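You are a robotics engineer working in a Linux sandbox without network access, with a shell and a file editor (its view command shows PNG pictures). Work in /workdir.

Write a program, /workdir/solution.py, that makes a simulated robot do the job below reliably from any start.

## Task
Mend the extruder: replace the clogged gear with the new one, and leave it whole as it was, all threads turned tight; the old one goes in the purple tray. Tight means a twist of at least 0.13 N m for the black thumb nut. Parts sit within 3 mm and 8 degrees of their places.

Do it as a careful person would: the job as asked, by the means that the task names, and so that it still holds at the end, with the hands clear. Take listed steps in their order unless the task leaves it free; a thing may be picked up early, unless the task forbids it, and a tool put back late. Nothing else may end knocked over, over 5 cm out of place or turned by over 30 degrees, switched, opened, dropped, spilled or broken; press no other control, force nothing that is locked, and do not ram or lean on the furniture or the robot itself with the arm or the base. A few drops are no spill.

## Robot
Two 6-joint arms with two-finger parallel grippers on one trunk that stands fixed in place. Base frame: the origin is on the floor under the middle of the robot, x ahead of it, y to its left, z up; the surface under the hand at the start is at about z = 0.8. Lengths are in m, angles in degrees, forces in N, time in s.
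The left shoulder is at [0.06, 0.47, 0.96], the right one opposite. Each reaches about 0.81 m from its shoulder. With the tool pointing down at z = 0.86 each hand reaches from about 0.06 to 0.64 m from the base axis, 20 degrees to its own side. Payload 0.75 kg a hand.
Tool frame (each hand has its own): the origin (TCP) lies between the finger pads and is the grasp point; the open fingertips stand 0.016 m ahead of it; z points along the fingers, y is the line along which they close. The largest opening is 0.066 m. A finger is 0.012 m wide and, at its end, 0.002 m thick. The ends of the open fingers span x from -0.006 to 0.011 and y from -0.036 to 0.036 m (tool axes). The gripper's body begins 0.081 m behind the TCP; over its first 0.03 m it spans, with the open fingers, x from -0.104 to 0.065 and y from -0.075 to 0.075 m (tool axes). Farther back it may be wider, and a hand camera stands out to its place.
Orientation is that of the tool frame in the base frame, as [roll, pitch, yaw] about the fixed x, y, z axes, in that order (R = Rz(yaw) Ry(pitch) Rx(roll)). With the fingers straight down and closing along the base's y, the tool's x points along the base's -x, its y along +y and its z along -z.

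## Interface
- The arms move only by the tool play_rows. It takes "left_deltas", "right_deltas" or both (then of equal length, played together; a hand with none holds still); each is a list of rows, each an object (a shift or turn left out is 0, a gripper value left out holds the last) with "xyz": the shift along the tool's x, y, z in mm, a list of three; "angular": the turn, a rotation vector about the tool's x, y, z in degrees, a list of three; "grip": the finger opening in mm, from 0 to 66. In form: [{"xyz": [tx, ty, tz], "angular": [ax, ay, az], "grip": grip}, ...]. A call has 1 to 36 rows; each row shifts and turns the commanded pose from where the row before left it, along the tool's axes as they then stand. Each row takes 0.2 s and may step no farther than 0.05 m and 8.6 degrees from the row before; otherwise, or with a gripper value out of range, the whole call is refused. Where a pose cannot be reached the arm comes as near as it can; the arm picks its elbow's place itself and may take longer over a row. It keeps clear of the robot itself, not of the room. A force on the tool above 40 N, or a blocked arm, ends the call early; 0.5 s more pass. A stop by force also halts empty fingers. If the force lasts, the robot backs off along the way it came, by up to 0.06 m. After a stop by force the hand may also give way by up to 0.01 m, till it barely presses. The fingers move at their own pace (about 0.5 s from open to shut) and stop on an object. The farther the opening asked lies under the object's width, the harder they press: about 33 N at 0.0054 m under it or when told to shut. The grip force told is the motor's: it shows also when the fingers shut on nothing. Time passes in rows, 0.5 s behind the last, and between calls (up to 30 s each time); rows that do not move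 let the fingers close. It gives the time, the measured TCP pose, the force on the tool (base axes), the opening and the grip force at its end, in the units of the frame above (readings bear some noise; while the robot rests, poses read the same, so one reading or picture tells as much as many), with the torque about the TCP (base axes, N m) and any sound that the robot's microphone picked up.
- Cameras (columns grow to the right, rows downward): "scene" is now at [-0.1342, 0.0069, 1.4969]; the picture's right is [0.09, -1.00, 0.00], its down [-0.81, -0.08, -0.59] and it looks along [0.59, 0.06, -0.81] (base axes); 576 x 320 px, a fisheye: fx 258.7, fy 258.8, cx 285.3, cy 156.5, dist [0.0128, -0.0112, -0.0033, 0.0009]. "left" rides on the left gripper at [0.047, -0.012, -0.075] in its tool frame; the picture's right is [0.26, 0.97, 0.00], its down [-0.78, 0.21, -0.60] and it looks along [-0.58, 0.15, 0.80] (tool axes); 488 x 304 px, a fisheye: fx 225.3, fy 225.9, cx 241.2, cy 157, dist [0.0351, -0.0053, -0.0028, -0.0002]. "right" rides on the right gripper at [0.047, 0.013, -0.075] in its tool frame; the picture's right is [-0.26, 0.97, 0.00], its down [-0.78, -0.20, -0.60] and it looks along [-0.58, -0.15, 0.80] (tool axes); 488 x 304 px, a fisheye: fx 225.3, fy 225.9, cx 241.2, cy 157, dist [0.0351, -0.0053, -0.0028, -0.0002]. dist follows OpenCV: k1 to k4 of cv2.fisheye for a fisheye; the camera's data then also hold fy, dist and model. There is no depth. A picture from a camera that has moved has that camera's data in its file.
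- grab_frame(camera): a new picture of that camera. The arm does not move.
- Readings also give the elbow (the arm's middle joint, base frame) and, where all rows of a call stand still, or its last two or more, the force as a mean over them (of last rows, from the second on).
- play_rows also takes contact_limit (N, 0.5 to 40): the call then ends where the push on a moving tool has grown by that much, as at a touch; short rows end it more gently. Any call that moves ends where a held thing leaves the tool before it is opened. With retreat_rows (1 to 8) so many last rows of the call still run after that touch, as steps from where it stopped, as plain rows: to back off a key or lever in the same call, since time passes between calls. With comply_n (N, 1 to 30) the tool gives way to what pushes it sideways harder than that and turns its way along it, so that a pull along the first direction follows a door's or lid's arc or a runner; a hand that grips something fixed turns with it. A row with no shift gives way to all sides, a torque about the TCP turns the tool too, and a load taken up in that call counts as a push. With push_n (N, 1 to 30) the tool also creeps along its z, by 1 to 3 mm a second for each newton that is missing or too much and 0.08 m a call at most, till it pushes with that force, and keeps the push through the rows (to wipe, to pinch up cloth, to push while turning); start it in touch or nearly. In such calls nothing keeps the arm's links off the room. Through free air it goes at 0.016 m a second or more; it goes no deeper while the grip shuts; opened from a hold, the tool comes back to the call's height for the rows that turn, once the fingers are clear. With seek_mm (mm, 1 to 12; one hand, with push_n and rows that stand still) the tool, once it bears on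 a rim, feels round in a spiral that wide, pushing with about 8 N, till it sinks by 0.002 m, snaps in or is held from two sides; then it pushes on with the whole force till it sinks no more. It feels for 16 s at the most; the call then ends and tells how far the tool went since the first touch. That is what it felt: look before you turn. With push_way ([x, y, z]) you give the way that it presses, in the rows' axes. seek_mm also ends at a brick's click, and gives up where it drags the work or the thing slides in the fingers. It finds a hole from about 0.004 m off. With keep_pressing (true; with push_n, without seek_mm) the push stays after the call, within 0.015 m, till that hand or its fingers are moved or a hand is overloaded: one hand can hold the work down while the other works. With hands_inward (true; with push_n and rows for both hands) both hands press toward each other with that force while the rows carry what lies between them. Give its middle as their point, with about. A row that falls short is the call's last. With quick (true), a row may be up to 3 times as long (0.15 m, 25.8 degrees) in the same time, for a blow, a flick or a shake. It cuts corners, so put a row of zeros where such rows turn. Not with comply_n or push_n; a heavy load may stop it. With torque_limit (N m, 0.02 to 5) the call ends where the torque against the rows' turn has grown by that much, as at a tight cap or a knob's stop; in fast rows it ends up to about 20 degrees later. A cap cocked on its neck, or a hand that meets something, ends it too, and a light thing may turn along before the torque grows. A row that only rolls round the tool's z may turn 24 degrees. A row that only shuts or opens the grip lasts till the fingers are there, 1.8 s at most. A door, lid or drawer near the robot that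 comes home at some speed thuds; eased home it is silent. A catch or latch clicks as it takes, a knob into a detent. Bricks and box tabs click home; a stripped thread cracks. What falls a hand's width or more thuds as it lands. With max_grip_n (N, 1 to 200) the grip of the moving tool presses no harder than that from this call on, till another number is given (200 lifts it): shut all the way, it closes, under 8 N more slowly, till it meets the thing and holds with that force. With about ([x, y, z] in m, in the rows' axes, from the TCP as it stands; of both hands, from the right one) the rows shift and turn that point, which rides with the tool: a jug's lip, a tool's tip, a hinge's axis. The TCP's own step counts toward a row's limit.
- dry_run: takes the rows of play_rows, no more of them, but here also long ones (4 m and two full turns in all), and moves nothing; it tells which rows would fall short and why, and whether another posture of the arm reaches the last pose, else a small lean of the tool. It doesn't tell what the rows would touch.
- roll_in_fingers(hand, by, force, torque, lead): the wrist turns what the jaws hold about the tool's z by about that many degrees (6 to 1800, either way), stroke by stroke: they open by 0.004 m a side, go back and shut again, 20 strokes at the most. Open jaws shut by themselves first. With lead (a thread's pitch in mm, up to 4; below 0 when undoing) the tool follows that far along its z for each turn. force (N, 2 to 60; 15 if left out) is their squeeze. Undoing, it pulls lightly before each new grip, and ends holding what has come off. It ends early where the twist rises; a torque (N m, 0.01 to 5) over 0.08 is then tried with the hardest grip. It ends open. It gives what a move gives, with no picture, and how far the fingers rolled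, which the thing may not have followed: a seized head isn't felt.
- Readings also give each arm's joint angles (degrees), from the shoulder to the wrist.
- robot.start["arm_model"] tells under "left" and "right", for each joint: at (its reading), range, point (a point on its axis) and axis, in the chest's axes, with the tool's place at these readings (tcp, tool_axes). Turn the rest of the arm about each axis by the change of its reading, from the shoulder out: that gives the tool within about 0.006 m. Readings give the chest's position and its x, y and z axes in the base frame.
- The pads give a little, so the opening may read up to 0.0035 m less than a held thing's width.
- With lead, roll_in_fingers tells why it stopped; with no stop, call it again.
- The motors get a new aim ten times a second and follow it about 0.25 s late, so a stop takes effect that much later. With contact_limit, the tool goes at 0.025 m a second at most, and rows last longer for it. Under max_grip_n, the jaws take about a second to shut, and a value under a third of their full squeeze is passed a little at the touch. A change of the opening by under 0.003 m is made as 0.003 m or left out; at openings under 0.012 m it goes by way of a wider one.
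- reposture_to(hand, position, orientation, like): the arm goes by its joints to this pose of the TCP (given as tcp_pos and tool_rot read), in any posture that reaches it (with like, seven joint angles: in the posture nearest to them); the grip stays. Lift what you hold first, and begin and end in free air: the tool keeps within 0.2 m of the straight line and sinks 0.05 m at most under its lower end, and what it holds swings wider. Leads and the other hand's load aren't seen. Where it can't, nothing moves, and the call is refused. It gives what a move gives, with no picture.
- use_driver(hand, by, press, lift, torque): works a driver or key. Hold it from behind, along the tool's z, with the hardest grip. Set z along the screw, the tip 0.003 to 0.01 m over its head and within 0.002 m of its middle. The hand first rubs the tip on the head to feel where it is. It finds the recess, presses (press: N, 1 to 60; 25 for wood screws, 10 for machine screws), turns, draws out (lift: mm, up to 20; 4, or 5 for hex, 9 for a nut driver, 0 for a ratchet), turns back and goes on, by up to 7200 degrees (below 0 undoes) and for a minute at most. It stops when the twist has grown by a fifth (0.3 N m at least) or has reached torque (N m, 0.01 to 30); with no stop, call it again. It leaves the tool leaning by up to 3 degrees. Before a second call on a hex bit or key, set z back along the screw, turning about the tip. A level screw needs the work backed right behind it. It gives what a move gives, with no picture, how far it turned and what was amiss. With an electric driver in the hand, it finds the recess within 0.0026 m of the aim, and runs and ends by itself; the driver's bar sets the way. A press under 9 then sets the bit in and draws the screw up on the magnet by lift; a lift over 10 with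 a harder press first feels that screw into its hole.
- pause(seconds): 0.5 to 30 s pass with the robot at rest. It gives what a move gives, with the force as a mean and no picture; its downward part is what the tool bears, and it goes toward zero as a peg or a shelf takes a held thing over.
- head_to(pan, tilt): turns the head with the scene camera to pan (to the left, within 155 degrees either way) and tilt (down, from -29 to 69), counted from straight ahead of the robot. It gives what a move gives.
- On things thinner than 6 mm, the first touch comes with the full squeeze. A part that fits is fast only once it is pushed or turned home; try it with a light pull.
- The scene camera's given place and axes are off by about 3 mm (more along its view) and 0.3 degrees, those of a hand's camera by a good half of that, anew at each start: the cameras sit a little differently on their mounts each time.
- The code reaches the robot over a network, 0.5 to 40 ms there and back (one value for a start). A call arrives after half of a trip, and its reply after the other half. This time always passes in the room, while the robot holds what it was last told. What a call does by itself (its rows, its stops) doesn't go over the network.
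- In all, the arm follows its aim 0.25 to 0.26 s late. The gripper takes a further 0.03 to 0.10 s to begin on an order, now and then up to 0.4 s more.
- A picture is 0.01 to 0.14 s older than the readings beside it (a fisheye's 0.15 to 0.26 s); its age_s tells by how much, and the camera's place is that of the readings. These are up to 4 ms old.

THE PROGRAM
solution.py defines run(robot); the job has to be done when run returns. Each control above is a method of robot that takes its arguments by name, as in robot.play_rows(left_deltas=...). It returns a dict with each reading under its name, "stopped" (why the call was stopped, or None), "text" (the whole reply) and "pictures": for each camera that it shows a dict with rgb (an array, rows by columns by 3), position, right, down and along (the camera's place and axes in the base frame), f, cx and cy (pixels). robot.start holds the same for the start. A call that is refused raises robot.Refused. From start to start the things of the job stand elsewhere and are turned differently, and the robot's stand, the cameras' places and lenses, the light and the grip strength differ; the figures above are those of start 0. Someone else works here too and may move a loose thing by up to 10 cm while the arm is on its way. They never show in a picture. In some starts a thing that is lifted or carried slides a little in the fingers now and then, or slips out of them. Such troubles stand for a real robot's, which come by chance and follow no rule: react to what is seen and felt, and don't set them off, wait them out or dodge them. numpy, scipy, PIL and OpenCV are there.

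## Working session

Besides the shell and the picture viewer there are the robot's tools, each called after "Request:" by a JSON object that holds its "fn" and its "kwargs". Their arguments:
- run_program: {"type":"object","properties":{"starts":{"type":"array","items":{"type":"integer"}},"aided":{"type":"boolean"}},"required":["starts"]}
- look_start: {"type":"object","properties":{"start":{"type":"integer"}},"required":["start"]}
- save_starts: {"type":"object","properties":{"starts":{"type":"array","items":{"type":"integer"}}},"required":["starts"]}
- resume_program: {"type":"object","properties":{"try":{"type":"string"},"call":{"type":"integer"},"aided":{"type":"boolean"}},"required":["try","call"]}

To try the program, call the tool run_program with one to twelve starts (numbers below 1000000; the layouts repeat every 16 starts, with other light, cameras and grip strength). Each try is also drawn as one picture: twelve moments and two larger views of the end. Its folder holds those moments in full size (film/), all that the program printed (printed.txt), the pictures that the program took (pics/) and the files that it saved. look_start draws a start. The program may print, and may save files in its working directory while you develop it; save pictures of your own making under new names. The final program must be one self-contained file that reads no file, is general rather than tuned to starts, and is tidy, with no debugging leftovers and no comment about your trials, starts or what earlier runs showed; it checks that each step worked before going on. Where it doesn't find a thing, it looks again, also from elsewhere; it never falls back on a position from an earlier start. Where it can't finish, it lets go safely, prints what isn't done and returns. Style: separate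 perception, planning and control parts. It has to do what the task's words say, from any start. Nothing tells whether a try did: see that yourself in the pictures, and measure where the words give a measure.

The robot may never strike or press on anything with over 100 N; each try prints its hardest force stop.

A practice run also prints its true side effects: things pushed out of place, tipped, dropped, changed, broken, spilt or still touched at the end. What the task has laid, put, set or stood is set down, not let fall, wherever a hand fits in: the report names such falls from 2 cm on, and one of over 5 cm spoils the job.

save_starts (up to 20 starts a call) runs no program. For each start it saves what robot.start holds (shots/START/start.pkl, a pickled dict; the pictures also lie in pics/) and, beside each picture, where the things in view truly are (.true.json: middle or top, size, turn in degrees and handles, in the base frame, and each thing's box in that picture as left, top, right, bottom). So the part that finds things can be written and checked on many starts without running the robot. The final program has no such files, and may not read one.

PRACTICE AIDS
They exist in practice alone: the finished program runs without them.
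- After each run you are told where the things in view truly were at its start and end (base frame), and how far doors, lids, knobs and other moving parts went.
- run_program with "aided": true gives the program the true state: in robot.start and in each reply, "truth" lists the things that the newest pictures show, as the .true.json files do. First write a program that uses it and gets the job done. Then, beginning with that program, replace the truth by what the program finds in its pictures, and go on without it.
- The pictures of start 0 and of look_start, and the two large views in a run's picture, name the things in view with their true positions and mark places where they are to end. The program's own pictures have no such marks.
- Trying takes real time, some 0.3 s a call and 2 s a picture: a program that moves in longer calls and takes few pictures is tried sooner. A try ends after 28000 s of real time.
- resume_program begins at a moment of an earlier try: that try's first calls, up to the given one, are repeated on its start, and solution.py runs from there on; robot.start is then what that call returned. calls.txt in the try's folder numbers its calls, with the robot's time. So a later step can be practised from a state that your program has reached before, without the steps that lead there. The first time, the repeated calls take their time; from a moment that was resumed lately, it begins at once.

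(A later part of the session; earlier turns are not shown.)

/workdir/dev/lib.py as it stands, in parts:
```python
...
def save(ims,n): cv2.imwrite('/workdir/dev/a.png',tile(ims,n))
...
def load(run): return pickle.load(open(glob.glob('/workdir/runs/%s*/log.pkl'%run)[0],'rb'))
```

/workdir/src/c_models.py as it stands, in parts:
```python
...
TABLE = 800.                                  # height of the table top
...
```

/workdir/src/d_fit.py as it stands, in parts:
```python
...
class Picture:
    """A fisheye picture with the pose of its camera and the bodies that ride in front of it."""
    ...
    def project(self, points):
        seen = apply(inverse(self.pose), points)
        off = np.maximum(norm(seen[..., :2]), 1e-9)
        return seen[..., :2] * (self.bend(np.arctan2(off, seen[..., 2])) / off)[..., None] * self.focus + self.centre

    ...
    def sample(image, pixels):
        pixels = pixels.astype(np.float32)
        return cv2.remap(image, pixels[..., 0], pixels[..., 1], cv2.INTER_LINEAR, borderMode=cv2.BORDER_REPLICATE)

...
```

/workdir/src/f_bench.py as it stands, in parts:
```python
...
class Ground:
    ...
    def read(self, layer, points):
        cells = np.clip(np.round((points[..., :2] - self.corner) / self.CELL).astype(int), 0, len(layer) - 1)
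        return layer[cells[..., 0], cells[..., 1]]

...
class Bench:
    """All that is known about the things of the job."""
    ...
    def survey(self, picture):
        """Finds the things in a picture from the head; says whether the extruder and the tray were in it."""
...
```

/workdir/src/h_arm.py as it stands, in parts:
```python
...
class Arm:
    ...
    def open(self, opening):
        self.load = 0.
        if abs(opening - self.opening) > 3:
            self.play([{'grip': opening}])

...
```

```bash
cd /workdir; cat src/i_hand.py
```

```text
# ---------------------------------------------------------------- control: what a hand can do

STROKE, SHORT_STROKE = 300., 55.
AIMED_TWIST, LEAST_TWIST = .24, .19           # N m, beyond the wrist's own friction
NUDGES = [(0, 0), (0, 0)] + [1.2 * heading(angle) for angle in (0, 180, 90, 270)]


class Hand:
    """One arm at work on the bench, guided by its camera."""

    def __init__(self, arm, bench):
        self.arm, self.bench, self.shoulder = arm, bench, arm.shoulder
        self.part = None                      # what it carries
        self.gripped = self.grasp = None      # that part's pose in the tool's frame, as taken and as last seen
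        self.way_in = []                      # the joint angles on the way to the lever

    # moving

    def rise(self):
        arm = self.arm
        tool = self.carrying([arm.pose])[0] if self.part else raised(self.shoulder, arm.pose)
        if tool[2, 3] > arm.pose[2, 3] + 4:
            arm.move(tool, step=15, still=0)

    def carrying(self, tools):
        load = apply(self.grasp, np.vstack([solid.corners for solid in self.part.solids]))
        return low_way(self.shoulder, self.bench, tools, np.vstack([hand_points(self.arm.opening), load]))

    def travel(self, pose, still=3):
        """Goes to a pose: straight if it is near, else over all things, and with a load no higher than need be."""
        arm, way = self.arm, []
        roll = arm.angles_for(pose)[5] - arm.angles[5]
        if norm((pose - arm.pose)[:2, 3]) > 35 or abs(roll) > 40:
            self.rise()
            if abs(roll) > 40:
                arm.roll(roll, still=0)
            way = [raised(self.shoulder, pose)]
            if self.part:
                way = self.carrying([arm.pose] + [arm.chain.forward(angles)[0] for angles in arm.path_through([pose], 20)])
        arm.move(*way, pose, step=25, still=still)

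    def park(self):
        self.rise()
        side = np.sign(self.shoulder[1])
        self.travel(shift(310, 400 * side, 1080) @ hand(-16 * side), still=0)

    # looking

    def look(self):
        """A new picture; how the carried part sits in the fingers is measured in it."""
        picture, tool = self.arm.picture(), self.arm.pose
        if self.part:
            pose, share = track(picture, self.part.solids, tool @ self.gripped, (.6, .6, 2, .5, .5, 1),
                                self.bench.bodies(), radius=15)
            if share > LEAST_SHARE:
                self.grasp = inverse(tool) @ pose
                slide = (pose - tool @ self.gripped)[2, 3]
                if abs(slide) > 2.5:
                    self.gripped = inverse(tool) @ shift(z=slide) @ tool @ self.gripped
            picture.riders.append((self.part.solids, tool @ self.grasp))
        return picture

    def calibrate(self, told, doubt):
        """Looks at the extruder from several postures and learns how far the joints' readings are off.

        Another camera has told where the extruder is, with this doubt; it may have been moved since.
        """
        extruder, pictures = self.bench.extruder, []
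        for pose in views_of(self.shoulder, extruder.pose):
            self.travel(pose)
            pictures.append(self.arm.picture())
        outlines, seen = self.bench.outlines_of_extruder(pictures)
        if len(outlines) < len(pictures) - 2:
            raise Missing(extruder)
        if norm((seen - told)[:2, 3]) > 35:
            told, doubt = seen, 50
        told = standing(told[:2, 3], yaw_of(seen))
        extruder.pose = self.arm.calibrate_joints(outlines, told, (doubt, doubt, 20))

    def find(self, thing):
        """Looks for a thing from above: round its last place, from several sides, then all over the table."""
        bench = self.bench
        last = (bench.extruder if thing.pose is None else thing).pose[:2, 3]
        sweep = sorted(grid((260, 440), (-300, -150, 0, 150, 300)).reshape(-1, 2), key=lambda spot: norm(spot - last))
        views = [(last, roll) for roll in (0, 110, -110)] + [(spot, 0) for spot in sweep]
        for spot, roll in views:
            if norm(spot - self.shoulder[:2]) < 860:
                self.travel(overview(self.shoulder, spot, roll))
                picture = self.look()
                if thing.pose is not None and bench.sees(picture, thing, ROUGH_DOUBT):
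                    return
                if bench.search(picture, thing, spot, 135):
                    return
        raise Trouble('the %s is nowhere to be found' % thing.name)

    # taking and setting down

    def close_in(self, part, grasp, backs, opening):
        """Brings the open fingers round a part, loose or on its pin, with a look at each distance."""
        arm, bench = self.arm, self.bench
        seen = part if part.level is None else bench.extruder

        def goal():
            return bench.place_of(part) @ inverse(grasp)

        arm.open(opening)
        for back in backs:
            self.travel(leaned(self.shoulder, goal() @ shift(z=-back)))
            bench.see(self.look(), seen, ROUGH_DOUBT)
        for _ in range(4):
            arm.land(goal())
            bench.see(self.look(), seen)
            if (abs((inverse(goal()) @ arm.pose)[:3, 3]) < (1.1, 2, 1.5)).all():
                return

    def grip(self, part):
        """Shuts the fingers on a part and counts it as carried."""
        grasp = inverse(self.arm.pose) @ self.bench.place_of(part)
        grasp[1, 3] = 0
        self.arm.shut_on(part.width)
        self.part, self.gripped, self.grasp = part, grasp, grasp
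        part.pose = part.level = None

    def let_go(self, opening):
        self.arm.press(0, still=0)
        self.arm.open(opening)
        self.part = None

    def pick_up(self, part, wish=0.):
        """Takes a loose part off the table."""
        grasp = best_grasp(self.shoulder, self.bench, part, part.opening + 8, wish)
        if grasp is None:
            raise Trouble('the %s is out of reach' % part.name)
        self.close_in(part, grasp, (100, 35), part.opening + 8)
        self.grip(part)
        self.rise()

    def draw_off(self, part):
        """Draws the gripped part up off its pin; says whether it came off."""
        arm, extruder = self.arm, self.bench.extruder
        level, low = part.level, arm.pose
        self.grip(part)
        arm.move(shift(z=part.entry - level + 7) @ low, step=4, still=3)
        self.bench.see(self.look(), extruder, (6, 6, 5, 1.5, 1.5, 5))
        if (inverse(extruder.pose) @ arm.pose @ self.grasp)[2, 3] > part.entry + 2.5:
            return True
        arm.move(low, step=4)
        self.let_go(part.opening)
        part.level = level
        return False

    def take_off(self, part):
        """Takes the cover or a gear off the extruder."""
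        self.close_in(part, part.grasp(side_on_pin(self.shoulder, self.bench, part)), (55,), part.opening)
        if not self.draw_off(part):
            raise Trouble('the %s does not come off' % part.name)

    def set_down(self, tool, doubt):
        """Sets the carried part down where the tool has this pose, and draws back."""
        arm, part = self.arm, self.part
        self.travel(leaned(self.shoulder, shift(z=doubt + 15) @ tool), still=0)
        arm.touch_down(tool, doubt)
        place = part.rested(arm.pose @ self.grasp)
        self.let_go(part.opening)
        part.pose = place
        arm.move(arm.pose @ shift(z=-35), step=10, still=3)

    def put_aside(self, near, shoulders=None):
        """Stands the carried part on a free spot of the table."""
        bench, part = self.bench, self.part
        spot = free_spot(bench, shoulders or [self.shoulder], near, part.width * .7)
        turned = bearing(spot - self.shoulder[:2]) - outward(self.shoulder, self.arm.pose)
        foot = standing(spot, yaw_of(part.foot(self.arm.pose @ self.grasp)) + turned)
        self.set_down(foot @ part.rest.pose @ inverse(self.grasp), 4)
        bench.see(self.look(), part, ROUGH_DOUBT)

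    def put_in_tray(self):
        bench, part = self.bench, self.part
        corners = apply(self.grasp, np.vstack([solid.corners for solid in part.solids]))

        def over_floor(height):
            spot = spot_in_tray(self.shoulder, bench.tray.pose)
            tool = shift(*spot) @ hand(bearing(spot - self.shoulder))
            for _ in range(3):
                points = apply(tool, corners)
                tool = leaned(self.shoulder, shift(*spot + (0, 0, height) - (*points.mean(0)[:2], points[:, 2].min())) @ tool)
            return tool

        self.travel(over_floor(36))
        bench.see(self.look(), bench.tray, ROUGH_DOUBT)
        self.set_down(shift(z=-10) @ over_floor(10), 6)

    # fitting

    def offer(self, part, side):
        """Brings the carried part just over its pin. Gives the tool's pose for a level, and the part's place."""
        arm, bench, extruder = self.arm, self.bench, self.bench.extruder
        yaw = 0 if part.period else side - yaw_of(inverse(self.grasp) @ hand(0))

        def at(level):
            return extruder.pose @ shift(*part.pin, level) @ spin(yaw) @ inverse(self.grasp)

        def place(doubt=CLOSE_DOUBT):
            bench.see(self.look(), extruder, doubt)
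            return (inverse(extruder.pose @ shift(*part.pin)) @ arm.pose @ self.grasp)[:3, 3]

        self.travel(at(STUD_TOP + 17))
        place(ROUGH_DOUBT)
        for _ in range(4):
            arm.land(at(part.entry + 4))
            if norm(place()[:2]) < 1.1:
                break
        return at, place

    def put_on(self, part):
        """Puts the carried cover or gear on its pin and pushes it home."""
        arm, bench = self.arm, self.bench
        at, place = self.offer(part, side_on_pin(self.shoulder, bench, part))
        for nudge in NUDGES:
            arm.land(shift(*nudge) @ at(part.entry - 5.5), rise=14.5, free=False)
            if place()[2] < part.entry - 3:
                break
            arm.move(shift(z=9) @ arm.pose, still=0)
        else:
            raise Trouble('the %s does not go on' % part.name)
        for beyond in (3, 6):
            arm.move(at(part.seat - beyond), step=4, still=3)
            if place()[2] < part.seat + 2.5:
                self.let_go(part.opening)
                part.level = part.seat
                arm.move(arm.pose @ shift(z=-30), step=10, still=3)
                picture = self.look()
                bench.see(picture, bench.extruder)
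                bench.level_on_pin(picture, part, part.seat)
                return
        raise Trouble('the %s does not go home' % part.name)

    # the nuts

    def side_for(self, roll):
        """The tool's yaw against the extruder when the wrist has this roll."""
        pose = self.bench.extruder.pose
        return outward(self.shoulder, pose) + roll - yaw_of(pose)

    def start_nut(self, nut):
        """Sets the carried nut on its stud and gives it a first turn."""
        arm = self.arm
        at, place = self.offer(nut, self.side_for(STROKE / 2))
        arm.land(at(nut.entry - 2), rise=11, free=False)
        arm.press(7)
        arm.roll(-45, still=3)
        found = place()
        if norm(found[:2]) > 2.5 or abs(found[2] - nut.entry) > 3.5:
            raise Trouble('the %s missed its stud' % nut.name)
        self.let_go(nut.opening)
        nut.level = nut.entry - PITCH * 45 / 360

    def come_to_nut(self, nut, grasp):
        """Brings the open hand over a nut on its stud, or rolls it there if it is round the nut already."""
        arm, bench = self.arm, self.bench
        goal = bench.place_of(nut) @ inverse(grasp)
        arm.open(nut.opening)
        if norm((goal - arm.pose)[:3, 3]) < 6:
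            arm.roll(arm.angles_for(goal)[5] - arm.angles[5], still=3)
        else:
            self.travel(leaned(self.shoulder, goal @ shift(z=-32)))
        bench.see(self.look(), bench.extruder, ROUGH_DOUBT)

    def follow_extruder(self, nut, expected, least, most):
        """Sees where the extruder has got to, which may have turned about the nut by an angle in this range."""
        turns = np.linspace(least, most, int((most - least) / 8) + 2)
        self.bench.extruder.pose = expected
        self.bench.see(self.look(), self.bench.extruder, guesses=[about(expected, nut.pin, angle) for angle in turns])

    def stroke(self, nut, angle, force):
        """Turns a nut once, and the open hand back. Gives how far the extruder turned along with the nut."""
        arm, extruder = self.arm, self.bench.extruder
        before = extruder.rested()
        arm.land(self.bench.place_of(nut) @ inverse(nut.grasp(self.side_for(-np.sign(angle) * STROKE / 2))), rise=6, still=0)
        arm.shut_on(nut.width)
        strayed = before[:2, 3] - extruder.station
        arm.press(force, aside=-unit(strayed) * min(.3 * norm(strayed), 4))
        arm.roll(angle, still=0)
        self.let_go(nut.opening)
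        arm.roll(-angle, still=3)
        level, nut.level = nut.level, np.clip(nut.level + PITCH * angle / 360, nut.seat, nut.entry)
        self.follow_extruder(nut, before, min(angle, -8), max(angle, 8))
        along = angle / 2 + wrap(yaw_of(extruder.pose) - yaw_of(before) - angle / 2)
        nut.level = np.clip(level + PITCH * (angle - along) / 360, nut.seat, nut.entry)
        return along

    def unscrew(self, nut):
        """Unscrews a nut and ends holding it."""
        self.come_to_nut(nut, nut.grasp(self.side_for(-STROKE / 2)))
        for force in (14, 20, 26):
            if nut.level > nut.seat + .2 or self.stroke(nut, SHORT_STROKE, force) < SHORT_STROKE / 3:
                break
        else:
            raise Trouble('the %s does not come loose' % nut.name)
        for _ in range(12):
            if nut.level >= nut.entry:
                self.close_in(nut, nut.grasp(self.side_for(-STROKE / 2)), (), nut.opening)
                self.arm.shut_on(nut.width)
                self.arm.press(4)
                self.arm.roll(STROKE / 2)
                self.arm.press(0)
                if self.draw_off(nut):
                    return
                self.come_to_nut(nut, nut.grasp(self.side_for(-STROKE / 2)))
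            self.stroke(nut, STROKE, 7)
        raise Trouble('the %s does not come off' % nut.name)

    def screw_down(self, nut):
        """Turns a nut that is on its stud until it has had its turns and takes the extruder along."""
        self.come_to_nut(nut, nut.grasp(self.side_for(STROKE / 2)))
        for _ in range(24):
            left = (nut.level - nut.seat) / PITCH * 360
            angle = np.clip(left - 80, SHORT_STROKE, STROKE)
            if -self.stroke(nut, -angle, 9) > (14 if left < 140 else .5 * angle):
                nut.level = nut.seat
                return
        raise Trouble('the %s does not screw down' % nut.name)

    def drag(self, nut, way=np.zeros(2), angle=0.):
        """Slides the extruder on the table by a nut that is screwed down, or turns it about that nut."""
        arm, bench, extruder = self.arm, self.bench, self.bench.extruder
        if norm(way) < 10 and abs(angle) < 7:
            return
        side, place = self.side_for(-np.clip(angle, -240, 240) / 2), bench.place_of(nut)
        spot = place[:2, 3] + way
        lean = least_lean(self.shoulder, nut, [place, shift(*way + 6 * unit(way)) @ place], side)
        if lean is None:
            raise Trouble('the extruder is out of reach')
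        self.close_in(nut, nut.grasp(side, lean), (32,), nut.opening)
        arm.shut_on(nut.width)
        arm.press(0)
        for _ in range(5):
            before, resting = arm.pose, extruder.rested()
            roll = np.clip(.9 * angle, -MOST_ROLL - arm.angles[5], MOST_ROLL - arm.angles[5])
            moved = shift(*way + min(norm(way) / 2, 3) * unit(way)) @ about(resting, nut.pin, roll)
            arm.move(moved @ inverse(resting) @ before, step=6, still=3)
            self.follow_extruder(nut, extruder.rested(arm.pose @ inverse(before) @ resting), min(-roll, 0) - 40, max(-roll, 0) + 40)
            way = spot - bench.place_of(nut)[:2, 3]
            if abs(angle) >= 7:
                angle -= roll / 2 + wrap(yaw_of(extruder.pose) - yaw_of(resting) - roll / 2)
            if norm(way) < 7 and (abs(angle) < 7 or abs(arm.angles[5]) > MOST_ROLL - 10):
                break
        self.let_go(nut.opening)
        if norm(way) > 15:
            raise Trouble('the extruder does not follow the hand')
        self.drag(nut, angle=angle * (abs(angle) > 12))

    def hold_lever(self):
        """Comes in from the side and grips the extruder's lever."""
        arm, extruder = self.arm, self.bench.extruder
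        above, beside = poses_before_lever(self.shoulder, extruder.pose)
        arm.open(34)
        self.travel(above, still=0)
        self.way_in = arm.unbend(beside)
        trim = np.zeros(3)
        for index in range(len(LEVER_WAY)):
            goal = lever_poses(extruder.rested())[index]
            path = arm.path_through([shift(*trim) @ goal], 7)
            arm.follow(path, still=3)
            self.way_in += path
            trim = np.clip(trim + .7 * (goal - arm.pose)[:3, 3], -6, 6)
            pose, share = track(arm.picture(), extruder.shape(flank=True), extruder.rested(), (4, 4, 4, 1, 1, 2))
            if share < LEAST_SHARE:
                raise Trouble('the lever is not in view')
            extruder.pose = pose
        arm.shut_on(6)
        arm.press(0)

    def leave_lever(self):
        self.let_go(34)
        self.arm.follow(self.way_in[::-1], still=0)
        self.way_in = []

    def tighten(self, nut):
        """Turns a nut tight while the extruder is held, with the camera's side of the hand towards the holder."""
        arm = self.arm
        roll = np.clip(roll_for(self.shoulder, self.bench.extruder.pose @ hand(90)) + 40, 80 - MOST_ROLL, MOST_ROLL - 5)
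        grasp = shift(.8) @ nut.grasp(self.side_for(roll))
        for _ in range(6):
            self.close_in(nut, grasp, (28,), nut.opening)
            friction, twists, best = np.median([arm.wring() for _ in range(3)]), [0.], 0.
            arm.shut_on(nut.width)
            arm.press(5)
            while best < AIMED_TWIST and len(twists) <= 12:
                twists.append(arm.wring() - friction)
                best = max(best, np.mean(twists[-2:]))
            self.let_go(nut.opening)
            if best > LEAST_TWIST:
                print('The %s took %.2f N m.' % (nut.name, best))
                return
        raise Trouble('the %s does not get tight' % nut.name)
```

```bash
cd /workdir; cat src/j_job.py; cat dev/harness.py 2>/dev/null | head -150
```

```text
# ---------------------------------------------------------------- control: the job

class Job:
    """The steps of the repair. Each goes on from the state that it finds, so it can be tried again."""

    def __init__(self, robot):
        self.robot, self.bench = robot, Bench()
        self.worker, self.helper = (Hand(Arm(robot, side), self.bench) for side in ('left', 'right'))
        self.home = None

    def steps(self):
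        bench = self.bench
        return [('find the things', self.survey),
                ('bring the extruder within reach', self.bring_near),
                *[('take the %s off' % part.name, self.remove, part) for part in (*bench.nuts, bench.cover)],
                ('put the old gear in the tray', self.discard),
                *[('fit the %s' % part.name, self.refit, part) for part in (bench.new_gear, bench.cover)],
                *[('screw the %s on' % nut.name, self.screw_on, nut) for nut in bench.nuts],
                ('tighten the nuts', self.tighten),
                ('put the extruder back', self.put_back)]

    def survey(self):
        bench = self.bench
        self.helper.park()
        self.worker.park()
        for pan in (3, 25, -20):
            self.robot.head_to(pan=pan, tilt=52)
            self.robot.pause(seconds=.5)
            if bench.survey(Picture(self.robot.grab_frame(camera='scene')['pictures']['scene'])):
                break
        else:
            raise Trouble('the extruder or the tray is not in view')
        for each in (self.worker, self.helper):
            each.arm.calibrate_camera()
        told = bench.extruder.pose
        self.worker.find(bench.extruder)
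        self.worker.calibrate(told, 4)
        self.home = bench.extruder.pose
        if bench.new_gear.pose is None:
            self.worker.find(bench.new_gear)

    def bring_near(self):
        bench, worker = self.bench, self.worker
        if distance(worker.shoulder, bench.extruder.pose) > EASY_REACH + 5:
            worker.drag(nearer_nut(worker.shoulder, bench), working_place(worker.shoulder, bench))
        bench.extruder.station = bench.extruder.pose[:2, 3]

    def take(self, part, wish=0.):
        """Gets a part into the worker's hand, from wherever it is."""
        worker = self.worker
        if worker.part is part:
            return
        if part.level is None:
            worker.pick_up(part, wish)
        elif part in self.bench.nuts:
            worker.unscrew(part)
        else:
            worker.take_off(part)

    def remove(self, part):
        if part.pose is None:
            self.take(part)
            self.worker.put_aside(self.bench.extruder.pose[:2, 3])

    def discard(self):
        self.take(self.bench.old_gear)
        self.worker.put_in_tray()

    def take_upright(self, part, wish):
        """Takes a part; if that needs a lean, it is first stood down nearer by."""
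        worker = self.worker
        self.take(part, wish)
        if angle_between(worker.grasp[:3, 2], (0, 0, -1)) > 8:
            worker.put_aside(worker.arm.pose[:2, 3])
            self.take(part, wish)

    def refit(self, part):
        if part.level is None:
            side = side_on_pin(self.worker.shoulder, self.bench, part)
            self.take_upright(part, roll_for(self.worker.shoulder, self.bench.extruder.pose @ hand(side)))
            self.worker.put_on(part)

    def screw_on(self, nut):
        if nut.level is None:
            self.take_upright(nut, STROKE / 2)
            self.worker.start_nut(nut)
        self.worker.screw_down(nut)

    def tighten(self):
        bench, worker, helper = self.bench, self.worker, self.helper
        nut = nearer_nut(worker.shoulder, bench)
        way, yaw = holding_place(worker.shoulder, helper.shoulder, bench, nut)
        worker.drag(nut, way)
        worker.drag(nut, angle=clockwise(yaw - yaw_of(bench.extruder.pose)))
        worker.park()
        helper.calibrate(bench.extruder.pose, 2)
        helper.hold_lever()
        for nut in bench.nuts:
            worker.tighten(nut)
        worker.rise()
        helper.leave_lever()
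        helper.park()

    def put_back(self):
        bench, worker = self.bench, self.worker
        nut = nearer_nut(worker.shoulder, bench)
        for _ in range(3):
            worker.drag(nut, angle=wrap(yaw_of(self.home) - yaw_of(bench.extruder.pose)))
            worker.drag(nut, apply(self.home, (*nut.pin, 0))[:2] - bench.place_of(nut)[:2, 3])
            if abs(wrap(yaw_of(self.home) - yaw_of(bench.extruder.pose))) < 15:
                return
        raise Trouble('the extruder does not stay as it was turned')

    def recover(self, trouble):
        """Gets the hands into a safe state and finds out where things are."""
        worker = self.worker
        part = worker.part
        if part and worker.arm.has_lost_load():
            part.pose = part.rested(worker.arm.pose @ worker.grasp)
            worker.part, trouble = None, Missing(part)
        if not worker.part:
            worker.arm.load = 0.
            worker.let_go(max(worker.arm.opening, 35))
        worker.rise()
        if self.helper.way_in:
            self.helper.leave_lever()
            self.helper.park()
        if isinstance(trouble, Missing):
            worker.find(trouble.thing)

    def attempt(self, step, *arguments):
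        trouble = None
        for _ in range(4):
            try:
                if trouble:
                    self.recover(trouble)
                return step(*arguments)
            except (Trouble, self.robot.Refused) as new:
                print('Trouble: %s' % new)
                trouble = new
        raise Trouble(trouble)

    def withdraw(self):
        """Sets down what is still carried and takes both hands away."""
        for each in (self.worker, self.helper):
            try:
                if each.part and not each.arm.has_lost_load():
                    each.put_aside(each.arm.pose[:2, 3])
                if each.way_in:
                    each.leave_lever()
                each.arm.open(max(each.arm.opening, 35))
                each.park()
            except (Trouble, self.robot.Refused) as trouble:
                print('Trouble: %s' % trouble)

    def run(self):
        steps = self.steps()
        try:
            while steps:
                self.attempt(*steps[0][1:])
                steps.pop(0)
        except Trouble:
            print('Not done: %s.' % ', '.join(step[0] for step in steps))
        self.withdraw()


def run(robot):
    Job(robot).run()
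```

```bash
cd /workdir; cat dev/h.py; cat dev/e21.py; cat dev/lib.py dev/show.py dev/tr.sh dev/around.sh; ls runs | tail -30
```

```text
# ---- dev harness
import pickle,os,time,sys,traceback
np.set_printoptions(suppress=True,linewidth=200,precision=1)
LOG=[];DEV=dict(calls=0,truth={},now={},last=None,depth=0);RESUME=None;STOP_AFTER=None
class Spy:
    def __init__(s,r):
        s._r=r;s.start=r.start;s.Refused=r.Refused;s._see(r.start)
        if 'arm_model' not in s.start or len(s.start.get('pictures') or {})<3:
            base=pickle.load(open('/workdir/shots/0/start.pkl','rb'));s.start=dict(s.start);s.start['pictures']=dict(s.start.get('pictures') or {})
            s.start.setdefault('arm_model',base['arm_model'])
            for h in ('left','right'):
                T=lambda q:frame(Rotation.from_euler('xyz',q[h+'_tool_rot'],degrees=True).as_matrix(),1000*np.array(q[h+'_tcp_pos']))
                c=T(s.start)@inverse(T(base))@camera_pose(base['pictures'][h])
                s.start['pictures'].setdefault(h,dict(position=c[:3,3]/1000,right=c[:3,0],down=c[:3,1],along=c[:3,2]))
    def _see(s,a):
        k={}
        for t in a.get('truth') or []:
            if 'centre' in t: k.setdefault(t['name'],[]).append(t)
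        DEV['truth'].update(k)
        if k: DEV['now']=k
        if 'clock' in a: DEV['last']=a
    def __getattr__(s,n):
        f=getattr(s._r,n)
        def g(**kw):
            a=f(**kw);DEV['calls']+=1;s._see(a)
            if n=='grab_frame' and kw['camera']=='scene': pickle.dump((a['pictures']['scene'],a.get('truth')),open('scene%d.pkl'%DEV['calls'],'wb'))
            ex=[l for l in a.get('text','').split('\n') if 'sound' in l.lower() or 'heard' in l.lower()]
            if a.get('stopped') or ex: note('!!',a.get('stopped'),ex,a['text'][:300].replace('\n','|'))
            return a
        return g
def brief(*names):
    out=[]
    for n,ts in DEV['now'].items():
        if any(k in n for k in names or ('gear','nut','extruder')):
            for t in ts: out.append('%s%s y%d t%d'%(n.split()[0][:3]+n.split()[-1][:3],tuple(int(round(v*1000)) for v in np.array(t['centre'])-[0,0,.8]),t['yaw'],t['tilt']))
    return ' '.join(out).replace(', ',',')
def note(*a):
    with open('trace.txt','a') as f: print('[%d %.0f]'%(DEV['calls'],DEV['last']['clock']),' '*DEV['depth'],*a,file=f)
def short(v):
    if hasattr(v,'name'): return v.name
    if isinstance(v,np.ndarray) and v.shape==(4,4): return '<%.1f %.1f %.1f y%.1f t%.1f,%.1f>'%(*v[:3,3],yaw_of(v),*(57.3*v[:2,2]))
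    if isinstance(v,(float,np.floating)): return '%.2f'%v
    if isinstance(v,(tuple,list)): return '('+' '.join(short(x) for x in v[:3])+')'
    if isinstance(v,(Picture,Outline)) or callable(v): return ''
    return str(v)
def traced(cls,name,before=False,extra=None):
    f=getattr(cls,name)
    def g(s,*a,**k):
        if before: note('>',name,*map(short,a));DEV['depth']+=1
        try: r=f(s,*a,**k)
        finally: DEV['depth']-=before
        if not before or r is not None or extra: note('<' if before else '',name,*([] if before else map(short,a)),'' if r is None else '= '+short(r),extra(s,*a) if extra else '')
        return r
    setattr(cls,name,g)
_picture=Arm.picture
def _pic(s):
    p=_picture(s);p.n=len(LOG);p.tool=s.pose
    LOG.append(dict(tag=sys._getframe(2).f_code.co_name,side=s.side,rgb=p.rgb.astype(np.uint8),f=p.focus,c=p.centre,lens=p.lens,pose=p.pose,tool=p.tool,readings=s.readings,mount=s.mount,opening=s.opening,truth=DEV['now'],call=DEV['calls'],fits=[],poses=[]))
    note('#%d'%p.n,LOG[-1]['tag'],short(p.tool@hand(0)),'j6 %.0f op %.1f'%(s.angles[5],s.opening),'F',np.array(DEV['last'][s.side+'_contact_force']),brief());return p
Arm.picture=_pic
_track=track
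def track(picture,solids,pose,doubt,others=(),guesses=None,radius=30):
    T,sh=_track(picture,solids,pose,doubt,others,guesses,radius)
    if hasattr(picture,'n'):
        o=Outline(picture,solids,T,others);LOG[picture.n]['fits'].append(o.pixels);LOG[picture.n]['poses'].append((len(solids),pose,T,sh))
        note('   fit[%d] %.2f n%d'%(len(solids),sh,len(o)),short(T),'moved',(T-pose)[:3,3],'in tool',(inverse(picture.tool)@T)[:3,3],'tilt',(inverse(picture.tool)@T)[:2,2]*57.3)
    return T,sh
for n in 'calibrate find close_in pick_up draw_off take_off set_down put_aside put_in_tray offer put_on start_nut unscrew screw_down drag hold_lever leave_lever tighten'.split(): traced(Hand,n,True)
traced(Hand,'stroke',extra=lambda s,nut,*a:'level %.2f'%nut.level)
traced(Bench,'search');traced(Arm,'shut_on',extra=lambda s,*a:'%.1f'%s.opening);traced(Arm,'calibrate_camera',extra=lambda s:s.mount[:3,3]);traced(Arm,'calibrate_joints',extra=lambda s,*a:s.offsets);traced(Bench,'level_on_pin')
traced(Arm,'land',extra=lambda s,p,*a:'miss %s trim %s'%((s.pose-p)[:3,3],s.trim));traced(Arm,'touch_down',extra=lambda s,p,*a:'at %s'%((s.pose-p)[:3,3]))
traced(Arm,'wring',extra=lambda s:'j6 %.1f op %.1f'%(s.angles[5],s.opening))
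def objects(job):
    b=job.bench;o=dict(job=job,bench=b,ex=b.extruder,tray=b.tray,left=job.worker.arm,right=job.helper.arm,w=job.worker,h=job.helper)
    o.update({p.name:p for p in b.extruder.parts})
    if b.ground: o['ground']=b.ground
    return o
KEEP='rest calibrated home pose level aim trim mount offsets load grasp gripped way_in station corner edge clutter'.split()
def keep(job,index):
    d={n:{k:v.name if k=='rest' else v for k,v in vars(o).items() if k in KEEP and not(k=='pose' and isinstance(o,Arm))} for n,o in objects(job).items()}
    pickle.dump(dict(call=DEV['calls'],index=index,state=d),open('ck%d.pkl'%index,'wb'))
def restore(job,path):
    d=pickle.load(open('/workdir/runs/'+path,'rb'));DEV['calls']=d['call'];job.bench.ground=Ground.__new__(Ground)
    for n,o in objects(job).items():
        vars(o).update(d['state'][n])
        if 'rest' in d['state'][n]: o.rest=next(r for r in getattr(o,'rests',[Rest('upright')]) if r.name==o.rest)
    return d['index']
_attempt=Job.attempt
def _att(s,step,*a):
    note('=== STEP',DEV['index'],step.__name__,*map(short,a));_attempt(s,step,*a);DEV['index']+=1;keep(s,DEV['index']);note('=== done; next ck%d at call %d'%(DEV['index'],DEV['calls']))
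Job.attempt=_att
_recover=Job.recover
def _rec(s,t): note('!!! RECOVER',t);print('[%d] step %d'%(DEV['calls'],DEV['index']));_recover(s,t)
Job.recover=_rec
def run(robot):
    try:
        job=Job(Spy(robot));DEV['index']=first=restore(job,RESUME) if RESUME else 0
        steps=job.steps()[first:STOP_AFTER];job.steps=lambda:list(steps);job.run();print('t=%.0f pics %d'%(DEV['last']['clock'],len(LOG)))
    finally: pickle.dump(LOG,open('log.pkl','wb'))
def xt(s,nut):
    arm=s.arm;b=s.bench
    def yaw():
        s.arm.robot.grab_frame(camera='left');T=DEV['now'];p=b.place_of(nut)[:2,3]
        t=min(T['black thumb nut'],key=lambda t:norm(np.array(t['centre'][:2])*1000-p));return wrap(t['yaw']-T['extruder motor'][0]['yaw'])
    def slow(a,n=5):
        arm.aim=arm.aim@spin(-a);arm.play([{'angular':[0,0,-a/n]}]*n);v=[arm.twist]
        for _ in range(3): arm.play([{}]);v.append(arm.twist)
        return ','.join('%d'%round(100*x) for x in v)
    roll=np.clip(roll_for(s.shoulder,b.extruder.pose@hand(90))+40,80-MOST_ROLL,MOST_ROLL-5)
    off=shift(.8) if nut is b.nuts[0] else shift(2.6,0,-1.5)
    for k,(r0,a,n) in enumerate(((roll,-5,12),(roll,-5,5),(roll-70,5,13))):
        s.close_in(nut,off@nut.grasp(s.side_for(r0)),(28,)*(k==0),nut.opening)
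        print(nut.name,'base',slow(a),slow(a),'yaw %.0f'%yaw());arm.shut_on(nut.width);arm.press(5);out=[]
        for i in range(n): v=slow(a);out.append('%.0f:%s'%(yaw(),v))
        print(' '.join(out));s.let_go(nut.opening)
Hand.tighten=xt
_steps=Job.steps
Job.steps=lambda s:[x for i,x in enumerate(_steps(s)) if i in(0,1,10)]
import sys,pickle,glob,time
sys.path.insert(0,'/workdir/dev')
for f in sorted(glob.glob('/workdir/src/[a-j]_*.py')): exec(open(f).read())
from plot import grid as tile,plot
np.set_printoptions(suppress=True,precision=2,linewidth=180)
def tool(r,h): return frame(Rotation.from_euler('xyz',r[h+'_tool_rot'],degrees=True).as_matrix(),1000*np.array(r[h+'_tcp_pos']))
def mm(T): T=T.copy();T[:3,3]*=1000;return T
def overlay(pic,items,crop=(150,0,330,170),sc=2.8,tag='',gamma=.7):
    x0,y0,x1,y1=crop
    M=np.array([[sc,0,-sc*x0],[0,sc,-sc*y0]],float)
    im=cv2.warpAffine((255*(pic.rgb[:,:,::-1]/255)**gamma).astype(np.uint8),M,(int((x1-x0)*sc),int((y1-y0)*sc)),flags=cv2.INTER_CUBIC)
    for px,c in zip(items,[(0,255,0),(255,100,0),(0,255,255),(255,0,255)]):
        for p in px@M[:,:2].T+M[:,2]: cv2.circle(im,tuple(np.round(p*16).astype(int)),14,c,-1,cv2.LINE_AA,4)
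    cv2.putText(im,tag,(3,14),0,.5,(0,255,255));return im
def save(ims,n): cv2.imwrite('/workdir/dev/a.png',tile(ims,n))
def logged(l):
    p=Picture(dict(rgb=l["rgb"],f=l['f'][0],fy=l['f'][1],cx=l['c'][0],cy=l['c'][1],dist=l['lens']),l['pose'],[(finger_solids(l['opening']),l['tool'])]);p.tool=l["tool"];p.readings=l.get("readings");return p
def load(run): return pickle.load(open(glob.glob('/workdir/runs/%s*/log.pkl'%run)[0],'rb'))
import sys
exec(open('/workdir/dev/lib.py').read())
L=load(sys.argv[1]);idx=eval('np.arange(len(L))[%s]'%sys.argv[2])
x0,y0,x1,y1,sc,n=eval(sys.argv[3]) if len(sys.argv)>3 else (140,10,340,190,1.9,4)
save([overlay(logged(L[i]),L[i]['fits'][-3:] if len(sys.argv)<5 else [],(x0,y0,x1,y1),sc,'%d %s'%(i,L[i]['tag'])) for i in idx],n)
#!/bin/sh
# tr.sh RUN [from-regex] [lines]: short trace
f=/workdir/runs/$1/trace.txt
awk -v p="${2:-STEP}" '$0~p{on=1} on' $f | grep -v "fit\[" | sed -E 's/ (ext|new|bla|clo)(mot|gea|nut|cov)\(.*//' | cut -c1-${4:-150} | head -${3:-60}
#!/bin/sh
# around.sh RUN before after [nth]: trace round the nth recovery
f=/workdir/runs/$1/trace.txt
n=$(grep -n RECOVER $f | sed -n "${4:-1}p" | cut -d: -f1)
sed -n "$((n-$2)),$((n+$3))p" $f | sed -E 's/ extcov\([^)]*\) y-?[0-9]+ t0//; s/in tool.*//; s/; the commanded.*//; s/ +/ /g' | cut -c1-${5:-230}
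027_start11
027_start3
027_start5
027_start7
027_start9
028_start11
028_start5
028_start9
029_start11
029_start3
029_start7
029_start9
030_start3
030_start9
031_start11
031_start7
032_start11
032_start23
033_start32
033_start33
033_start34
033_start36
033_start37
033_start38
033_start40
033_start42
033_start44
033_start45
033_start46
033_start47
```

```bash
cd /workdir; ls runs/033_start42 runs/033_start42/pics | head -40; ls shots; cat runs/033_start42/printed.txt | head -20; python3 - <<'E'
import json,glob
for f in glob.glob('/workdir/shots/10/pics/*scene*.true.json'):
    d=json.load(open(f))
    for t in (d if isinstance(d,list) else d.get('things',d)): print(t)
E
```

```text
runs/033_start42:
calls.txt
ck1.pkl
ck2.pkl
ck3.pkl
ck4.pkl
film
film.png
log.pkl
pics
printed.txt
scene5.pkl
solution.py
trace.txt

runs/033_start42/pics:
000_left.json
000_left.png
000_right.json
000_right.png
000_scene.json
000_scene.png
006_scene.json
006_scene.png
007_left.json
007_left.png
008_right.json
008_right.png
011_left.json
011_left.png
013_left.json
013_left.png
017_left.json
017_left.png
019_left.json
019_left.png
023_left.json
023_left.png
026_left.json
026_left.png
0
1
10
11
12
13
14
15
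2
3
4
5
6
7
8
9
Trouble: the left arm was stopped: stopped in row 15 (left hand): the force on the tool passed its limit at 52 N (the readings are from after the stop); the commanded pose is now the measured one
[229] step 4
Trouble: the left arm was stopped: stopped in row 2 (left hand): the force on the tool passed its limit at 43 N (the readings are from after the stop); the commanded pose is now the measured one
[230] step 4
Trouble: the left arm was stopped: stopped in row 1 (left hand): the force on the tool passed its limit at 42 N (the readings are from after the stop); the commanded pose is now the measured one
[231] step 4
Trouble: the left arm was stopped: stopped in row 1 (left hand): the force on the tool passed its limit at 40 N (the readings are from after the stop); the commanded pose is now the measured one
Not done: take the cover off, put the old gear in the tray, fit the new gear, fit the cover, screw the first nut on, screw the second nut on, tighten the nuts, put the extruder back.
Trouble: the left arm was stopped: stopped in row 1 (left hand): the force on the tool passed its limit at 48 N (the readings are from after the stop); the commanded pose is now the measured one
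t=312 pics 37
{'name': 'extruder motor', 'centre': [0.419, 0.255, 0.839], 'size': [0.042, 0.074, 0.078], 'yaw': -143.0, 'tilt': 0, 'foot_top_z': [0.8, 0.878], 'box': [344, 56, 367, 77]}
{'name': 'new gear', 'centre': [0.335, 0.161, 0.81], 'size': [0.015, 0.015, 0.02], 'yaw': 82.0, 'tilt': 0, 'foot_top_z': [0.8, 0.82]}
{'name': 'extruder cover', 'centre': [0.424, 0.248, 0.869], 'size': [0.042, 0.042, 0.008], 'yaw': -143.0, 'tilt': 0, 'foot_top_z': [0.865, 0.873], 'box': [352, 51, 367, 64]}
{'name': 'black thumb nut', 'centre': [0.427, 0.27, 0.88], 'size': [0.02, 0.02, 0.013], 'yaw': -143.0, 'tilt': 0, 'foot_top_z': [0.873, 0.886]}
{'name': 'worn tray', 'top': [0.35, 0.042, 0.804], 'size': [0.104, 0.074], 'yaw': 123.0}
{'name': 'purple tray', 'centre': [0.35, 0.042, 0.811], 'size': [0.11, 0.08, 0.022], 'yaw': 123.0, 'tilt': 0, 'foot_top_z': [0.8, 0.822], 'box': [377, 103, 413, 134]}
{'name': 'sanding block', 'centre': [0.54, 0.0, 0.815], 'size': [0.11, 0.062, 0.03], 'yaw': -75.0, 'tilt': 0, 'foot_top_z': [0.8, 0.83], 'box': [413, 77, 445, 107]}
{'name': 'grey printed cover', 'centre': [0.525, 0.16, 0.815], 'size': [0.15, 0.08, 0.03], 'yaw': -90.0, 'tilt': 0, 'foot_top_z': [0.8, 0.83], 'box': [370, 49, 410, 86]}
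{'name': 'hex key', 'centre': [0.62, 0.14, 0.802], 'size': [0.095, 0.036, 0.005], 'yaw': -85.0, 'tilt': 0, 'foot_top_z': [0.8, 0.805], 'handles': [[0.604, 0.148, 0.802]]}
{'name': 'purple misprint', 'centre': [0.56, 0.3, 0.818], 'size': [0.036, 0.036, 0.035], 'yaw': -90.0, 'tilt': 0, 'foot_top_z': [0.8, 0.835], 'box': [356, 36, 370, 48]}
{'name': 'green misprint', 'centre': [0.58, 0.245, 0.817], 'size': [0.036, 0.036, 0.035], 'yaw': -90.0, 'tilt': 0, 'foot_top_z': [0.8, 0.835], 'box': [371, 41, 384, 54]}
```

```bash
cd /workdir; python3 - <<'E'
import cv2,numpy as np
ims=[]
for r in (32,33,34,36,37,38,40,42,44,45,46,47):
    im=cv2.imread('/workdir/runs/033_start%d/pics/006_scene.png'%r); im=im[0:240,100:500].copy(); cv2.putText(im,str(r),(5,230),0,.7,(0,255,255),2); ims.append(im)
cv2.imwrite('dev/a.png',np.vstack([np.hstack(ims[i:i+4]) for i in range(0,12,4)]))
E
```

```text
[ WARN:0@0.011] global loadsave.cpp:275 findDecoder imread_('/workdir/runs/033_start32/pics/006_scene.png'): can't open/read file: check file path/integrity
Traceback (most recent call last):
  File "<stdin>", line 4, in <module>
TypeError: 'NoneType' object is not subscriptable
```

View /workdir/dev/a.png

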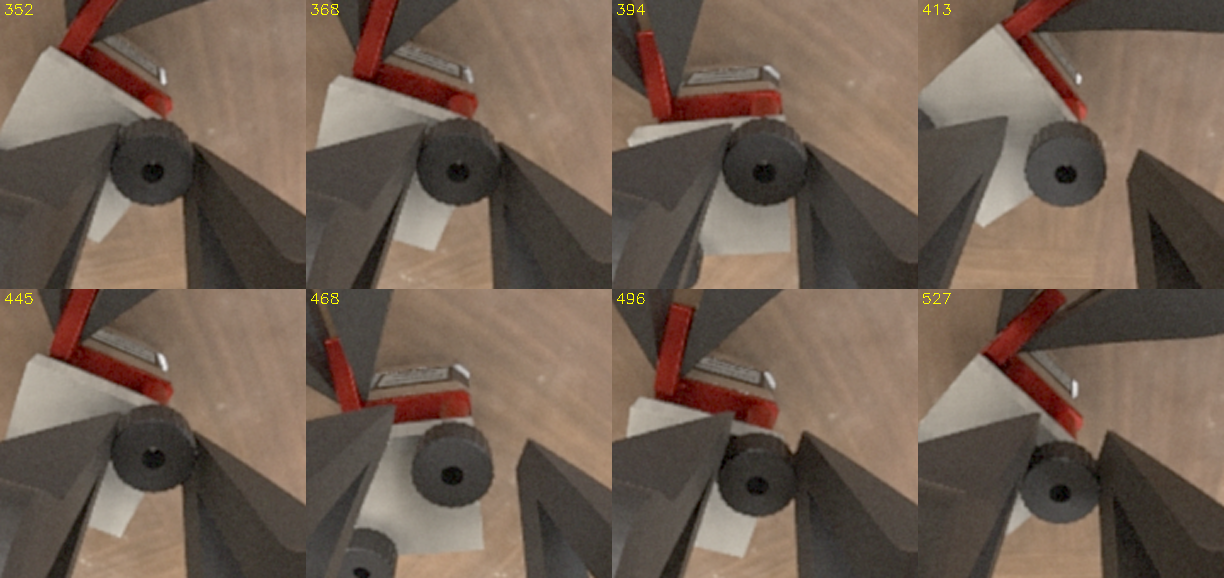

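View /workdir/runs/033_start42/film.png

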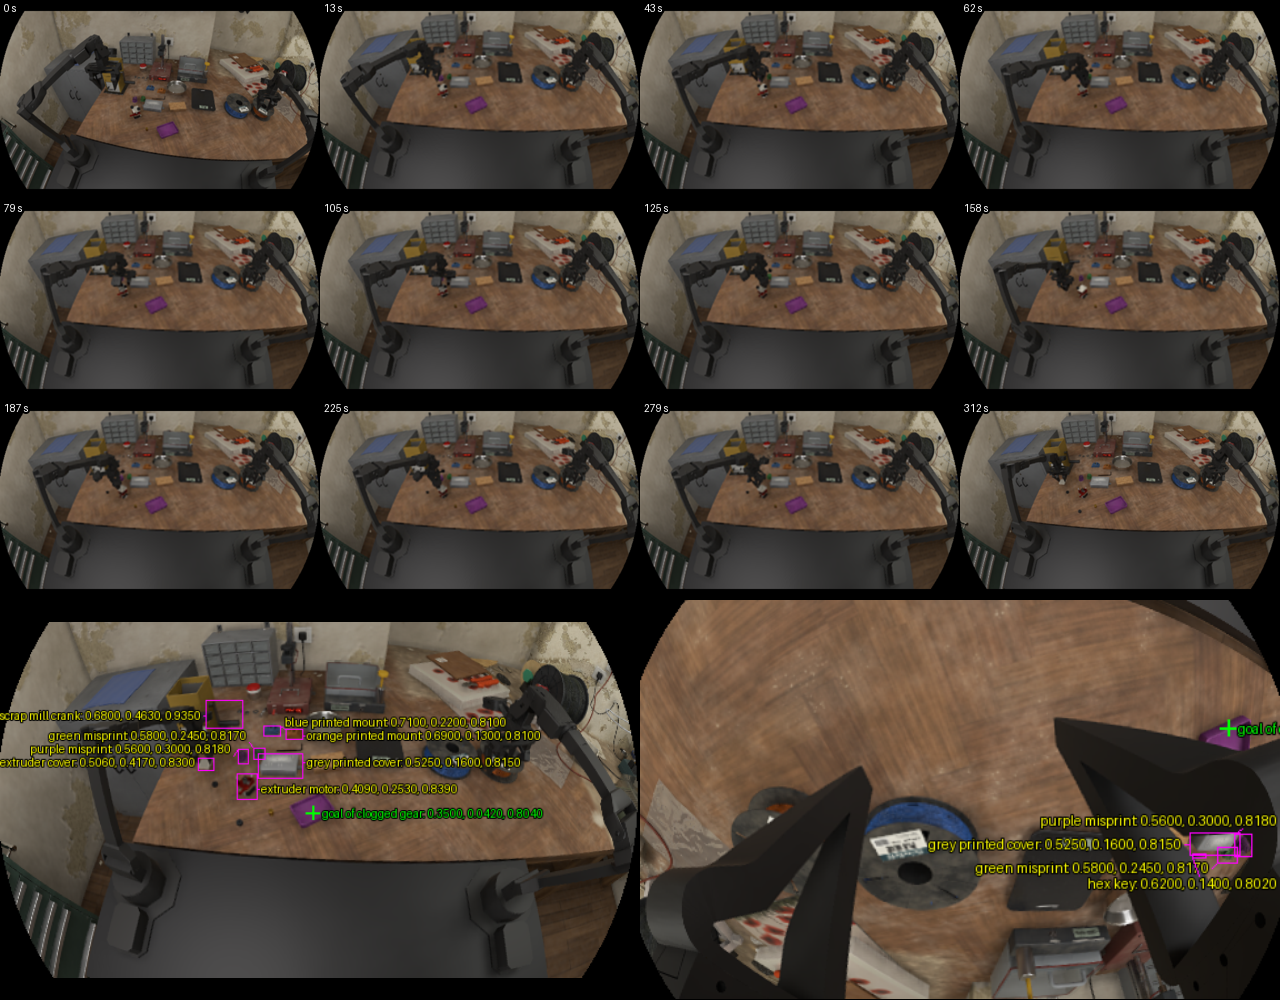

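```bash
cd /workdir; cat > dev/t40.py <<'E'
exec(open('/workdir/dev/lib.py').read())
ims=[]
for r in (32,33,34,36,37,38,40,42,44,45,46,47):
    f=glob.glob('/workdir/runs/033_start%d/scene*.pkl'%r)[0]
    data,truth=pickle.load(open(f,'rb'));p=Picture(data);b=Bench();b.survey(p)
    g=b.ground
    xs,ys=np.meshgrid(np.arange(900,100,-2.5),np.arange(700,-450,-2.5),indexing='ij')
    pts=np.stack([xs,ys,0*xs+TABLE],-1)
    im=Picture.sample(p.rgb,p.project(pts))[:,:,::-1].copy()
    im=(255*(im/255)**.7)
    c=g.read(g.clutter,pts);e=g.read(g.edge,pts)
    im[(c>0)&(c<=5)]=(0,255,0);im[(e>0)&(e<=5)]=(255,0,0)
    im=im.astype(np.uint8)
    for R in (320,520): cv2.circle(im,(int((700-470)/2.5),int((900-60)/2.5)),int(R/2.5),(0,255,255),1)
    cv2.putText(im,str(r),(5,20),0,.7,(0,255,255),2);ims.append(im)
save(ims,3)
E
python3 dev/t40.py
```

```text
(no output)
```

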